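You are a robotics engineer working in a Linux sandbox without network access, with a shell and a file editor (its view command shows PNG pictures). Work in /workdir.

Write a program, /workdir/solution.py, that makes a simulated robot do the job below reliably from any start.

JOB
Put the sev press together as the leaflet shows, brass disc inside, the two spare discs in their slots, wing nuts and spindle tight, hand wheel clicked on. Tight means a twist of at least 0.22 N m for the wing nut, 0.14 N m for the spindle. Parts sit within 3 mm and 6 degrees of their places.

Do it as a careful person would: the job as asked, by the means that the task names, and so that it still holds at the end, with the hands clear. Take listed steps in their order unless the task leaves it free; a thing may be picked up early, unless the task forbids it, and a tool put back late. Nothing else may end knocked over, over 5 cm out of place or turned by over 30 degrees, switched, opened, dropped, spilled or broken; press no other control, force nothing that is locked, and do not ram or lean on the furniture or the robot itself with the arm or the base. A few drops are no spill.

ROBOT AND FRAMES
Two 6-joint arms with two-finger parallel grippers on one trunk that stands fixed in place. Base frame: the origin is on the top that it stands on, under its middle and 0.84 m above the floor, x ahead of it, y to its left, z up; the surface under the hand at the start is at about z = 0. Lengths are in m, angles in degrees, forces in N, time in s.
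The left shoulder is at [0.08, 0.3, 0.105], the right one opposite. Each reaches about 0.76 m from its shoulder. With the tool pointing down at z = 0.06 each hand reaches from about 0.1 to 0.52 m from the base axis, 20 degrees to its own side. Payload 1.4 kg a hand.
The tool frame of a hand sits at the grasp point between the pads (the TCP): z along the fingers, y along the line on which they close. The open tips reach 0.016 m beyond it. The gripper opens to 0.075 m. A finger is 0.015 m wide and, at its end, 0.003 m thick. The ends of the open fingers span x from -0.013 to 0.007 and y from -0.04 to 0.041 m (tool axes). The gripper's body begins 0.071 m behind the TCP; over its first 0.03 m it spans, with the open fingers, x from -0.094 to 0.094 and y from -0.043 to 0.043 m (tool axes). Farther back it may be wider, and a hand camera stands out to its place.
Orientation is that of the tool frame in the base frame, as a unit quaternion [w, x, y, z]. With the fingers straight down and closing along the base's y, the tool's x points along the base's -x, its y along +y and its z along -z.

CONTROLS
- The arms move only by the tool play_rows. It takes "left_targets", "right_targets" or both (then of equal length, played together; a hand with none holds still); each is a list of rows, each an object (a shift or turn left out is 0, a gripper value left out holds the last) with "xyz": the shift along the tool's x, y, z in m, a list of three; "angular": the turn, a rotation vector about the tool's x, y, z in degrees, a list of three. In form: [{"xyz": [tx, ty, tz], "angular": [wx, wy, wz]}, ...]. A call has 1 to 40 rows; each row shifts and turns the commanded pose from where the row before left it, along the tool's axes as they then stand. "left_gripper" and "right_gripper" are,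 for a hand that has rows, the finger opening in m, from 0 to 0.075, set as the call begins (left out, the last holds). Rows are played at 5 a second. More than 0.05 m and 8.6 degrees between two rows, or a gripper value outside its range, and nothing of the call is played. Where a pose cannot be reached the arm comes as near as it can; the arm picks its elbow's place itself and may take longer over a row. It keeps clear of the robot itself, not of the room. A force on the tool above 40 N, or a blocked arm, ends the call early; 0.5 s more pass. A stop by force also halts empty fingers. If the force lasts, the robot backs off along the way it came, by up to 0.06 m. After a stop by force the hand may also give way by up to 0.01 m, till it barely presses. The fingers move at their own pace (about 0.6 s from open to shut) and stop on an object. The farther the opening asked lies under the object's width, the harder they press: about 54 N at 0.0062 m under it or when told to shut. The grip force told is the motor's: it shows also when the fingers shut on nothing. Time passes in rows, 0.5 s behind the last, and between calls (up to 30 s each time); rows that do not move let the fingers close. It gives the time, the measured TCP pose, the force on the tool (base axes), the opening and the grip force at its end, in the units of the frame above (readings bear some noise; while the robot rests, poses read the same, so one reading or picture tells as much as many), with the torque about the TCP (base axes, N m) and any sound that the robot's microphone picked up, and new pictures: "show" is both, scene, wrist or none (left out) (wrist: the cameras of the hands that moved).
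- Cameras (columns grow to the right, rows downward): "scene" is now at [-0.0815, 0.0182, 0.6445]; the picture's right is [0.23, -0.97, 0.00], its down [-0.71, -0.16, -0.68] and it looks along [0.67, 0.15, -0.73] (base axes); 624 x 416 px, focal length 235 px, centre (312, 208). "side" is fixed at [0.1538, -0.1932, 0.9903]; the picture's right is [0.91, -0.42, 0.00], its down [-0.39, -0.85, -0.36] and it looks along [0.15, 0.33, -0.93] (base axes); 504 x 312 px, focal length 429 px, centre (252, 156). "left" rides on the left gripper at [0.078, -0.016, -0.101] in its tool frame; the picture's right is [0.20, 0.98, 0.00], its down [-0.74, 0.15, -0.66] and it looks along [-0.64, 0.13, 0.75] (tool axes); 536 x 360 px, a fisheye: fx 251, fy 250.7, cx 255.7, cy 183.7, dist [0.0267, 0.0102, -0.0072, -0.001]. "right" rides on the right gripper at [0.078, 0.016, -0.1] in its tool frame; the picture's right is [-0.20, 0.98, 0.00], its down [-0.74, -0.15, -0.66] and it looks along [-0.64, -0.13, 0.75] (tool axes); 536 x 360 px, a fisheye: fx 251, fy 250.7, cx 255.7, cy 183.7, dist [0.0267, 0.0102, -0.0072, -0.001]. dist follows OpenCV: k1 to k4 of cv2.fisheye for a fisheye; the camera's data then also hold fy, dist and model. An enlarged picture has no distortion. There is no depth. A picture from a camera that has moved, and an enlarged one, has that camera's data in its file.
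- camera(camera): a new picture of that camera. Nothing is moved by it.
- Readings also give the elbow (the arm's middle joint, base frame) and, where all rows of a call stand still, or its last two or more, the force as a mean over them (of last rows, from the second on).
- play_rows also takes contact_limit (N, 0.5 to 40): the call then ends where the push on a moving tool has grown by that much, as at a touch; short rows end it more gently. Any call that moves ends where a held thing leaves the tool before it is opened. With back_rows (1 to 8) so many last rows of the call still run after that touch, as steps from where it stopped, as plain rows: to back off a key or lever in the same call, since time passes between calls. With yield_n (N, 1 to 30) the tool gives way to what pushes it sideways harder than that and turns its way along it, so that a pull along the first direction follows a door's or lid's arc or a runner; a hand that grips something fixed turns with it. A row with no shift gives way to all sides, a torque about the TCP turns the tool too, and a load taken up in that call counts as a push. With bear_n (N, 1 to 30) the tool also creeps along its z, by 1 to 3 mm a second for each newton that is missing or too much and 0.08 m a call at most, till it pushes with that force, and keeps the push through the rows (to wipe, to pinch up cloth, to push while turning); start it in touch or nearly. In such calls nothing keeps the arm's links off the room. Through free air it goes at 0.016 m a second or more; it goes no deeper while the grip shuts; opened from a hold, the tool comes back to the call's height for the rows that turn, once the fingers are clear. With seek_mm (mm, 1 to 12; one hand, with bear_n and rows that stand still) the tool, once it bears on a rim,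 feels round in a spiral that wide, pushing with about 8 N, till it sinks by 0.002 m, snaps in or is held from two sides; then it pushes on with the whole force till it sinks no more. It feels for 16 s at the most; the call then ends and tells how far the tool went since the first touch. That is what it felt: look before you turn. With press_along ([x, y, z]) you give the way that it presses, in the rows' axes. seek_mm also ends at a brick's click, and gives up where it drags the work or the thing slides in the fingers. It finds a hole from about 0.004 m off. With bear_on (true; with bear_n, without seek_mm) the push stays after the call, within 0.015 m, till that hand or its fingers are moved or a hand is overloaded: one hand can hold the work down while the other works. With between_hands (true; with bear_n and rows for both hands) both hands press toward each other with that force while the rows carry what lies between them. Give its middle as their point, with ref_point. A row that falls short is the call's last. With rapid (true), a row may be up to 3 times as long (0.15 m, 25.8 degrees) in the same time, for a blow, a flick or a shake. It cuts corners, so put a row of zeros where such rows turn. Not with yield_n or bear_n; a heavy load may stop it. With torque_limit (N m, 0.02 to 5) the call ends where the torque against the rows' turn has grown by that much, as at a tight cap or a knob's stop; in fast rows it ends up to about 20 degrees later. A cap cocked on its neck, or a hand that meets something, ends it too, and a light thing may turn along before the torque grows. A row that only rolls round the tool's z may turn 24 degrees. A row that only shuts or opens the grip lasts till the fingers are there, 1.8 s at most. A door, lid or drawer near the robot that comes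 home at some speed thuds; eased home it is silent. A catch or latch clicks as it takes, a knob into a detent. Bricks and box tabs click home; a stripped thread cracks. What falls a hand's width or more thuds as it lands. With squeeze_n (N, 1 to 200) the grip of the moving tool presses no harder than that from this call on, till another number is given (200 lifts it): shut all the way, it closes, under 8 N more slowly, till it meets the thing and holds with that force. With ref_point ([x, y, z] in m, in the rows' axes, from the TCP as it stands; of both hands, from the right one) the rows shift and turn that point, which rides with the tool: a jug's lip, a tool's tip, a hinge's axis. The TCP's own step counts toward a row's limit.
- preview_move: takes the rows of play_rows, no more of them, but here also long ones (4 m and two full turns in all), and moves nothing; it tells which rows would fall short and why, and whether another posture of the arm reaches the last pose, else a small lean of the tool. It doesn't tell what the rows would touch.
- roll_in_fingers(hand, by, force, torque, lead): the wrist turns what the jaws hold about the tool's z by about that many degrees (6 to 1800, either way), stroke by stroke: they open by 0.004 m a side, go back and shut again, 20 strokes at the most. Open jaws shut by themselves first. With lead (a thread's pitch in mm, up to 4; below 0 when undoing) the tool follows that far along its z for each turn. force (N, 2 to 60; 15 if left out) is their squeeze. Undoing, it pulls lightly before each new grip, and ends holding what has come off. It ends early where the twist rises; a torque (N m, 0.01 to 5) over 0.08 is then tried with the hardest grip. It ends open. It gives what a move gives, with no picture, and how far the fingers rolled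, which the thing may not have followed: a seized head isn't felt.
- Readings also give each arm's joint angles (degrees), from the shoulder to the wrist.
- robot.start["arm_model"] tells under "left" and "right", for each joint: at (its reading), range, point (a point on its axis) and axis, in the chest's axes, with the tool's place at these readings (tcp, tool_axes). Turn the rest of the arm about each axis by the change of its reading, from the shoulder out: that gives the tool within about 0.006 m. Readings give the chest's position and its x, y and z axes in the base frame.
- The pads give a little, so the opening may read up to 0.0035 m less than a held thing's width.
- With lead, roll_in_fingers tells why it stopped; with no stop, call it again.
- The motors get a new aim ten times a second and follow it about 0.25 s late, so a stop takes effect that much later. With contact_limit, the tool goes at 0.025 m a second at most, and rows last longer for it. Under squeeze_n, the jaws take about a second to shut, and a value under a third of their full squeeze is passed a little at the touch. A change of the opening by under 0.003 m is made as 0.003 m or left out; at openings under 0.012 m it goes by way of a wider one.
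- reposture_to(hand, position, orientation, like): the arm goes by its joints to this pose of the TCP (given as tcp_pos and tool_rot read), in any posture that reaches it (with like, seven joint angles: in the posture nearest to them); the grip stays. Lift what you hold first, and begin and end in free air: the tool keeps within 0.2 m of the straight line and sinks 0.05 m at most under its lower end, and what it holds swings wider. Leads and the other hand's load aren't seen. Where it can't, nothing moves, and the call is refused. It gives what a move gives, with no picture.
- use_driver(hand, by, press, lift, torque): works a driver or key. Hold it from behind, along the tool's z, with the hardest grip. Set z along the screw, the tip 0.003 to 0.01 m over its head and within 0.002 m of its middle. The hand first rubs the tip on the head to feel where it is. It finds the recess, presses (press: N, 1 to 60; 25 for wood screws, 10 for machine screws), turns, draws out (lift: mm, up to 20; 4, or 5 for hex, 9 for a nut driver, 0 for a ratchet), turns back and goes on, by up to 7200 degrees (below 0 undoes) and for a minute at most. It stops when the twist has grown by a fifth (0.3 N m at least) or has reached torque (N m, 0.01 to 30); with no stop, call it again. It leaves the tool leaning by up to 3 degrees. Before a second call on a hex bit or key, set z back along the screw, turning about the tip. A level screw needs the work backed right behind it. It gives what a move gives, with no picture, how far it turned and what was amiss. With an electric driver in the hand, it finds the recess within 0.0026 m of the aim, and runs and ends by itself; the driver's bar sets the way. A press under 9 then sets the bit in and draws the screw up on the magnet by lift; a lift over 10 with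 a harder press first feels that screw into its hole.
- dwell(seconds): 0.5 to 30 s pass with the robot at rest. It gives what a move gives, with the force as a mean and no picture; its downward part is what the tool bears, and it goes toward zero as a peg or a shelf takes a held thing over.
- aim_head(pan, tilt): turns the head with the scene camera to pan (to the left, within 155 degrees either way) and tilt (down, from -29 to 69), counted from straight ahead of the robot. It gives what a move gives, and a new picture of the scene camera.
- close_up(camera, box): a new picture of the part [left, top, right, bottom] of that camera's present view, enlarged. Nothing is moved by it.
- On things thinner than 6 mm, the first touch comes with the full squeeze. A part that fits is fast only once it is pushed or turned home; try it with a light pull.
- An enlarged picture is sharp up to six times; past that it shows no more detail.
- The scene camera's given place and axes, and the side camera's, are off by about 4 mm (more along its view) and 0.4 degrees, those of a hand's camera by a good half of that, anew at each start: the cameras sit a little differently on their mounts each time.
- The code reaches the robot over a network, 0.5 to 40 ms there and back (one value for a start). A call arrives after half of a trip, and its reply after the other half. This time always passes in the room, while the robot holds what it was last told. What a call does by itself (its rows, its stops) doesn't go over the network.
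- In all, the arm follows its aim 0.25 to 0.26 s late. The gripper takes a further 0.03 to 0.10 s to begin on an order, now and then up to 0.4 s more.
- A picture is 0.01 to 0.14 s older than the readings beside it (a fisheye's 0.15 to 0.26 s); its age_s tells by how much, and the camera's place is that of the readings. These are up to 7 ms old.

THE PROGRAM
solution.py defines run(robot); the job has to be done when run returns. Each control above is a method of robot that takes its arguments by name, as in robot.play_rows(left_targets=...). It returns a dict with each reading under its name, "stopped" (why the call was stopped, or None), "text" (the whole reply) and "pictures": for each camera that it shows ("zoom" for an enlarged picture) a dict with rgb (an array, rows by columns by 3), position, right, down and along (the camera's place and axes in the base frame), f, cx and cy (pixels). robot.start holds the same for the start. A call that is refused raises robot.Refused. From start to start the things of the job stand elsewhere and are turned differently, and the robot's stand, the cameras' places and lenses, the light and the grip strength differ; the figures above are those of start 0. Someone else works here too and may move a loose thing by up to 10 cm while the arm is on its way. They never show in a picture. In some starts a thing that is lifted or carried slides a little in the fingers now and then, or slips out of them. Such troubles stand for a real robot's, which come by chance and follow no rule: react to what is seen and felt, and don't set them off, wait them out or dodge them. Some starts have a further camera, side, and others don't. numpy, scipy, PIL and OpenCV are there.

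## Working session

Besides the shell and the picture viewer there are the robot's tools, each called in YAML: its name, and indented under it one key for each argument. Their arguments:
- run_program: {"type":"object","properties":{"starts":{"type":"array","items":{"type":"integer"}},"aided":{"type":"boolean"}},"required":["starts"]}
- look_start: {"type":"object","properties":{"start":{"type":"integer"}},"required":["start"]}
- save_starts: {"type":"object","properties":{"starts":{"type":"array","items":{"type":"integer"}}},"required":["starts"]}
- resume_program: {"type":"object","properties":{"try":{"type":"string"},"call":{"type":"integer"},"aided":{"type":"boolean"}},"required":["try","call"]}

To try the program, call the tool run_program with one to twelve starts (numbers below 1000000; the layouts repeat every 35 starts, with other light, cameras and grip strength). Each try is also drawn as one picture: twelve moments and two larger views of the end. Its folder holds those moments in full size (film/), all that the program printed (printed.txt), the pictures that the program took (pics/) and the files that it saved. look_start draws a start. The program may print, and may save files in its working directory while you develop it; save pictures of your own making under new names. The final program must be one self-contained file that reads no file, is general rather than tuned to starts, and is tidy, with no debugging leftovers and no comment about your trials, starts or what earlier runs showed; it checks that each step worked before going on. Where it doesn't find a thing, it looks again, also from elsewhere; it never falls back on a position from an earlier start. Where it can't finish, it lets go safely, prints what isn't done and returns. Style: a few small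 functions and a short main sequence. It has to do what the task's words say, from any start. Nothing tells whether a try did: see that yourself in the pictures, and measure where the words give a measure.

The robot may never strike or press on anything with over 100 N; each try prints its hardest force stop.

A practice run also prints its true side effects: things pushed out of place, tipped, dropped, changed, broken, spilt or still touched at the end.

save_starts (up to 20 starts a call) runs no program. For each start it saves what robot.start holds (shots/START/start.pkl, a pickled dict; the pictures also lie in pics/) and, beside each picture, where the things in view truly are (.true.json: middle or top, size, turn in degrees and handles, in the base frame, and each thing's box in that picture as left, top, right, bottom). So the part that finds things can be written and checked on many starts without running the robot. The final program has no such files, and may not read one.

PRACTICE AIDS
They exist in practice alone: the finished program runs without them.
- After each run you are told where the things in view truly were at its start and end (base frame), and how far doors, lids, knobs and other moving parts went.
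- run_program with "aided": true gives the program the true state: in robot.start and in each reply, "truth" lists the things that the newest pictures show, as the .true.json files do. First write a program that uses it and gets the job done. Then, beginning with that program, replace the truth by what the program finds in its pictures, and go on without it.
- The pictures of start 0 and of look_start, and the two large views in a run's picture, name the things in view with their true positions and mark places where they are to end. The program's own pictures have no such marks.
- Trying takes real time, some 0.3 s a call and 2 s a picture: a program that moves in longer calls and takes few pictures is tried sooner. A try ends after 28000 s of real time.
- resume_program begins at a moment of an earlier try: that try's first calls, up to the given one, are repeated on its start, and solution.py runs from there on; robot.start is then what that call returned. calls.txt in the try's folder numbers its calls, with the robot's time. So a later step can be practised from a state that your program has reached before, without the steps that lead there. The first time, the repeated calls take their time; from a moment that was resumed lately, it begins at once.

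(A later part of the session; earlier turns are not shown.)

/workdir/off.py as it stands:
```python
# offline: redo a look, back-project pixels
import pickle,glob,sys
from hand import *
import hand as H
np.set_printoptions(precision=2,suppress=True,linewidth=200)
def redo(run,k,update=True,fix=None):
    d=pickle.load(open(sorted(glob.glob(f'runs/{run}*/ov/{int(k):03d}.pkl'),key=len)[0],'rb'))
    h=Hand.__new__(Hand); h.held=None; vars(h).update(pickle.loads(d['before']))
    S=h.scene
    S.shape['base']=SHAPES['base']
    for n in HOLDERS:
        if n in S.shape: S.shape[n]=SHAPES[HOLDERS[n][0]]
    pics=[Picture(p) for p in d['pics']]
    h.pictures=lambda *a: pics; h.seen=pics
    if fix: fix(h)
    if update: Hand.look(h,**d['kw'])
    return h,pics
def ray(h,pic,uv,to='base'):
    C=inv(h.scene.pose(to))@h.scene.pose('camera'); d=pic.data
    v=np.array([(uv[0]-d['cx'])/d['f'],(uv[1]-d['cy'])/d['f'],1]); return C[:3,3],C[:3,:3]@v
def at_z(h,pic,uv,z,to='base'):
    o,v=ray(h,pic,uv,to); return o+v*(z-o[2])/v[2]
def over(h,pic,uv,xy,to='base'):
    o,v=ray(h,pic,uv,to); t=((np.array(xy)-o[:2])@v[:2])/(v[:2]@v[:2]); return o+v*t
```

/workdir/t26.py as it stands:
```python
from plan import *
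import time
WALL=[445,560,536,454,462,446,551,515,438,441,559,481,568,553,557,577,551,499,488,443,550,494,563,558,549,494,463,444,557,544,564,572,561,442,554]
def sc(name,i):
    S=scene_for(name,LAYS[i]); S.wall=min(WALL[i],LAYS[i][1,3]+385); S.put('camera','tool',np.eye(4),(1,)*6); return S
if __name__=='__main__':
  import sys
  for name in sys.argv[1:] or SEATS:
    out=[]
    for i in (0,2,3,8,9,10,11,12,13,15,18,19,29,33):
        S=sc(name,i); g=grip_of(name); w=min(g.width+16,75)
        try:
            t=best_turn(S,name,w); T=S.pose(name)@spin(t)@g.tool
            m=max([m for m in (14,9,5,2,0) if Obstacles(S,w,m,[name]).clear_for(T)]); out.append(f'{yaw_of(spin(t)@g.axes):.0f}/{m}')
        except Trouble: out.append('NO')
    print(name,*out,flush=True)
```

resume_program:
  try: "022_start12"
  call: 837
  aided: true

```text
start 12: the program ran to its end; ended at 973 s after 64 calls; force stops 0; side effects: none; picture: runs/023_start12/film.png
truly, at the start (base frame, m): press base middle [0.365, 0.19, 0.092], turned -90.0 degrees; catch bowl middle [0.255, 0.486, 0.021], turned -90.0 degrees; black spacer middle [0.34, 0.49, 0.033], turned -90.0 degrees; black spacer middle [0.339, 0.435, 0.033], turned -90.0 degrees; disc cradle middle [0.489, 0.424, 0.026], turned -90.0 degrees; brass sev disc middle [0.412, 0.494, 0.018], turned -90.0 degrees; steel star disc middle [0.416, 0.324, 0.033], turned 180.0 degrees; copper ribbon disc middle [0.416, 0.364, 0.033], turned 180.0 degrees; red sealing ring middle [0.411, 0.424, 0.018], turned -90.0 degrees; brass barrel middle [0.254, 0.386, 0.043], turned -90.0 degrees; piston middle [0.247, 0.309, 0.035], turned -90.0 degrees; top bridge middle [0.488, 0.194, 0.025], turned -90.0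 degrees; wing nut middle [0.246, 0.166, 0.018], turned 0.0 degrees; wing nut middle [0.245, 0.116, 0.018], turned 0.0 degrees; spindle middle [0.339, 0.375, 0.039], turned -90.0 degrees; black hand wheel middle [0.246, 0.233, 0.02], turned -90.0 degrees
truly, at the end (base frame, m): press base middle [0.365, 0.189, 0.092], turned -91.0 degrees; catch bowl middle [0.373, 0.191, 0.035], turned 128.0 degrees; black spacer middle [0.373, 0.251, 0.047], turned 170.0 degrees; black spacer middle [0.372, 0.126, 0.047], turned -120.0 degrees; disc cradle middle [0.372, 0.189, 0.081], turned -91.0 degrees; steel star disc middle [0.324, 0.22, 0.047], turned 89.0 degrees; copper ribbon disc middle [0.324, 0.156, 0.048], turned 89.0 degrees; red sealing ring middle [0.411, 0.425, 0.018], turned -90.0 degrees; brass barrel middle [0.373, 0.189, 0.115], turned -129.0 degrees; piston middle [0.247, 0.308, 0.035], turned -90.0 degrees; top bridge middle [0.372, 0.189, 0.164], turned -91.0 degrees; wing nut middle [0.373, 0.251, 0.173], turned 6.0 degrees; wing nut middle [0.245, 0.115, 0.018], turned 0.0 degrees; spindle middle [0.372, 0.189, 0.173], turned -80.0 degrees; black hand wheel middle [0.372, 0.189, 0.203], turned -135.0 degrees; steel cashew bowl middle [0.27, -0.355, 0.02], turned -90.0 degrees
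3 [0.4 0.4 192.0 -0.1 -0.5 0.0] [-1.0 -0.3 2.6] dq [-0.08 0.81 0.46 1.48 0.14 0.21] tau [0.19 -0.88 -0.67 0.02 -0.17 0.07] 0.59 [([0.372, 0.189, 0.204], [0.192, 0.215], -135.0, 0)] [] []
6 [0.1 0.3 192.0 -0.1 -0.5 0.1] [0.0 -0.6 5.9] dq [-0.17 1.62 0.93 2.98 0.30 0.14] tau [0.18 -1.78 -1.88 -0.48 -0.22 0.06] 0.58 [([0.372, 0.189, 0.204], [0.192, 0.215], -135.0, 0)] [] []
9 [0.2 0.5 191.9 -0.1 -0.3 0.2] [-0.1 -0.7 8.7] dq [-0.09 2.09 1.79 4.14 0.54 0.10] tau [0.22 -2.64 -2.75 -0.67 -0.21 0.04] 0.58 [([0.372, 0.189, 0.204], [0.192, 0.215], -135.0, 0)] [] []
12 [0.4 1.1 191.7 -0.1 -0.2 0.4] [0.4 -0.1 11.2] dq [0.01 2.54 2.68 5.30 0.65 0.11] tau [-0.01 -3.40 -3.60 -0.95 -0.17 0.02] 0.59 [([0.372, 0.189, 0.204], [0.192, 0.215], -135.0, 0)] [] []
15 [-0.1 1.7 191.1 -0.1 0.0 0.4] [0.0 -0.1 14.7] dq [0.09 3.18 3.31 6.53 0.85 0.20] tau [0.05 -4.49 -4.62 -1.09 -0.22 0.00] 0.58 [([0.372, 0.189, 0.203], [0.192, 0.215], -135.0, 0)] [] []
18 [-1.4 1.4 189.8 0.1 0.6 0.4] [-0.6 1.1 16.4] dq [-0.00 3.59 4.07 7.44 0.98 0.14] tau [-0.32 -5.22 -5.10 -1.09 -0.05 0.02] 0.59 [([0.372, 0.189, 0.203], [0.191, 0.214], -135.0, 0)] ['heard: snap'] ['heard']
21 [-2.0 1.8 188.8 0.1 0.6 0.4] [0.3 0.2 18.9] dq [0.04 4.43 4.35 8.88 1.27 0.14] tau [-0.06 -5.70 -5.91 -1.37 -0.27 0.02] 0.57 [([0.372, 0.189, 0.203], [0.191, 0.214], -135.0, 0)] [] []
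24 [-1.8 2.0 185.1 0.4 1.2 0.6] [-0.2 -0.2 19.2] dq [0.02 4.57 4.89 10.10 1.30 0.03] tau [0.11 -6.01 -6.08 -1.43 -0.32 0.00] 0.59 [([0.372, 0.189, 0.203], [0.191, 0.214], -135.0, 0)] [] []
27 [-1.9 2.3 183.7 0.5 1.6 0.4] [1.0 0.0 21.1] dq [0.06 5.00 5.60 11.32 1.52 0.23] tau [-0.17 -6.53 -6.88 -1.84 -0.16 0.01] 0.59 [([0.372, 0.189, 0.203], [0.191, 0.214], -135.0, 0)] [] []
30 [-2.2 2.1 183.3 0.7 1.5 0.4] [-0.1 -1.0 24.7] dq [-0.08 5.73 6.12 12.74 1.51 0.15] tau [0.31 -7.69 -7.86 -1.89 -0.47 0.05] 0.57 [([0.372, 0.189, 0.202], [0.191, 0.214], -135.0, 0)] [] []
15 [-0.1 0.3 191.0 -0.1 -0.2 0.5] [1.2 0.0 13.9] dq [-0.19 3.34 2.84 6.57 0.59 -0.06] tau [-0.07 -4.05 -4.49 -1.23 -0.27 0.01] 0.57 [([0.372, 0.189, 0.203], [0.191, 0.214], -135.0, 0)] [] []
0 [1.6 -0.5 193.4 -0.5 -0.5 0.5] [0.4 0.1 -1.0] dq [-0.07 -0.17 0.03 -0.19 -0.04 -0.16] tau [-0.05 0.33 0.25 -0.02 0.03 -0.03] 0.56 [([0.372, 0.189, 0.203], [0.191, 0.214], -135.0, 0)] [] []
[([0.372, 0.189, 0.203], [0.191, 0.214], -135.0, 0)]
```

```bash
cat /workdir/runs/023_start12/printed.txt | head -5
```

```text
3 [0.4 0.4 192.0 -0.1 -0.5 0.0] [-1.0 -0.3 2.6] dq [-0.08 0.81 0.46 1.48 0.14 0.21] tau [0.19 -0.88 -0.67 0.02 -0.17 0.07] 0.59 [([0.372, 0.189, 0.204], [0.192, 0.215], -135.0, 0)] [] []
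6 [0.1 0.3 192.0 -0.1 -0.5 0.1] [0.0 -0.6 5.9] dq [-0.17 1.62 0.93 2.98 0.30 0.14] tau [0.18 -1.78 -1.88 -0.48 -0.22 0.06] 0.58 [([0.372, 0.189, 0.204], [0.192, 0.215], -135.0, 0)] [] []
9 [0.2 0.5 191.9 -0.1 -0.3 0.2] [-0.1 -0.7 8.7] dq [-0.09 2.09 1.79 4.14 0.54 0.10] tau [0.22 -2.64 -2.75 -0.67 -0.21 0.04] 0.58 [([0.372, 0.189, 0.204], [0.192, 0.215], -135.0, 0)] [] []
12 [0.4 1.1 191.7 -0.1 -0.2 0.4] [0.4 -0.1 11.2] dq [0.01 2.54 2.68 5.30 0.65 0.11] tau [-0.01 -3.40 -3.60 -0.95 -0.17 0.02] 0.59 [([0.372, 0.189, 0.204], [0.192, 0.215], -135.0, 0)] [] []
15 [-0.1 1.7 191.1 -0.1 0.0 0.4] [0.0 -0.1 14.7] dq [0.09 3.18 3.31 6.53 0.85 0.20] tau [0.05 -4.49 -4.62 -1.09 -0.22 0.00] 0.58 [([0.372, 0.189, 0.203], [0.192, 0.215], -135.0, 0)] [] []
```

```bash
cd /workdir
grep -o "look [0-9]* t=[0-9]*\|barel:[0-9]*" runs/017_start12/looks.txt | tr '\n' ' ' | sed 's/look /\n/g' | grep barel | tr '\n' ';'; echo; grep "=====" runs/017_start12/trace.txt; grep -n -A8 "===== barrel" runs/017_start12/trace.txt | cut -c1-200; grep "==" runs/017_start12/printed.txt; cat t27.py t28.py | head -60
```

```text
2 t=4 barel:83 ;3 t=6 barel:88 ;5 t=12 barel:84 ;6 t=14 barel:86 ;7 t=20 barel:89 ;23 t=108 barel:4 ;24 t=110 barel:16 ;25 t=116 barel:27 ;29 t=140 barel:2 ;30 t=141 barel:8 ;31 t=148 barel:2 ;55 t=283 barel:4 ;56 t=285 barel:6 ;57 t=291 barel:8 ;58 t=296 barel:16 ;59 t=299 barel:19 ;60 t=307 barel:21 ;61 t=311 barel:26 ;62 t=312 barel:29 ;63 t=319 barel:26 ;64 t=324 barel:14 ;65 t=327 barel:15 ;66 t=339 barel:14 ;67 t=342 barel:17 ;68 t=344 barel:12 ;69 t=349 barel:22 ;70 t=354 barel:20 ;71 t=358 barel:19 ;72 t=370 barel:32 ;
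===== bowl 9 real 12
===== star disc 48 real 62
===== ribbon disc 83 real 111
===== first spacer 121 real 160
===== second spacer 154 real 210
===== cradle 191 real 271
===== brass disc 232 real 323
===== ring 273 real 392
===== barrel 316 real 461
===== piston 349 real 484
===== bridge 388 real 523
===== first nut 426 real 572
251:===== barrel 316 real 461
252-#317 t283 travel n14 tool [-123.0 193.3 119.1 0.0 161.9 0.1] miss [-0.2 -1.6 0.6] w67.2/0 F[-0.9 0.8 1.5] Tz0.03 
253-   look 55 barrel fit 0.04 base 0.65 at [-116.8 195.4 7.9 -0.0 0.0 40.2] 
254-#320 t285 pick n3 tool [-119.3 195.1 84.6 0.0 162.3 -0.2] miss [0.0 -0.3 -0.9] w67.2/0 F[-0.1 0.1 -0.2] Tz-0.01 
255-   look 56 barrel fit 0.06 base 0.66 at [-116.8 195.4 7.9 -0.0 0.0 40.1] 
256-#323 t286 approach n1 tool [-119.1 195.8 78.3 0.1 162.2 -0.2] miss [0.1 0.4 0.2] w67.2/0 F[0.2 -0.4 -0.3] Tz0.03 
257-#324 t286 approach n1 tool [-118.1 196.2 76.1 0.1 162.1 -0.2] miss [1.1 0.7 0.7] w67.2/0 F[0.7 0.4 1.0] Tz0.0 
258-#325 t287 approach n1 tool [-119.6 196.6 73.4 -0.1 162.3 -0.0] miss [-0.5 1.1 -1.1] w67.2/0 F[0.2 0.1 0.5] Tz0.02 
259-#326 t288 approach n1 tool [-119.4 195.8 73.7 0.2 162.3 -0.4] miss [-0.2 0.2 0.3] w67.2/0 F[-0.7 0.1 0.2] Tz-0.01 
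== bowl call 9 t 7.8
== star disc call 48 t 40.8
== ribbon disc call 83 t 71.6
== first spacer call 121 t 103.9
== second spacer call 154 t 135.0
== cradle call 191 t 172.0
== brass disc call 232 t 207.9
== ring call 273 t 242.3
== barrel call 316 t 279.1
== piston call 349 t 307.2
== bridge call 388 t 338.6
== first nut call 426 t 369.5
from t26 import *
st=pickle.load(open('shots/0/start.pkl','rb')); pic=Picture(st['pictures']['left']); M=inv(read_pose(st))@pic.pose
SC=[sc('bowl',i) for i in (0,2,8,9,10,12,15,19)]
OB=[Obstacles(S,40,20) for S in SC]
names=list(HOLDERS); P=np.array([[*HOLDERS[n][1:3],25] for n in names]); out=[]
for x in (-130,-100,-70,-40):
  for y in (60,100,140,180):
    for z in (180,220,260):
      for yaw in (-60,-40,-20,0):
        for lean in (0,10,20):
            T=tool_pose((x,y,z),yaw,lean); X=apply(inv(T@M),P)
            px=pic.project(X); m=np.minimum(px,pic.size-px).min(1)
            if m.min()<-15: continue
            if all(o.clear_for(S.pose('mat')@T) and o.reached([S.pose('mat')@T]) for S,o in zip(SC,OB)):
                hid=[[names[k] for k in np.flatnonzero(~unhidden(X,[(gripper_shape(w),inv(M))]))] for w in (0,75)]
                out.append((m.min().round(),names[m.argmin()],(x,y,z),yaw,lean,hid))
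for o in sorted(out,reverse=True)[:14]: print(o)
from off import *
import dbg; Hand.look=dbg._look
def agree(S,pic,n,shift=(0,0,0)):
    e=S.visible_edges(pic,[n],2)
    if n not in e: return 0,0
    P,T=e[n]; pose=inv(S.pose('camera'))@frame(shift)@S.pose(n); X=apply(pose,P); return pic.agreement(X,pic.normals(X,T@pose[:3,:3].T)),len(P)
for run in ('014_start5','015_start12','015_start1','017_start9'):
    h,p=redo(run,3); S=h.scene
    print(run,*[f"{n[:3]+n[-2:]}:{h.fits[n]*100:.0f}/{agree(S,p[0],n)[0]*100:.0f}/{agree(S,p[0],n,(9,7,0))[0]*100:.0f}({agree(S,p[0],n)[1]})" for n in h.fits])
```

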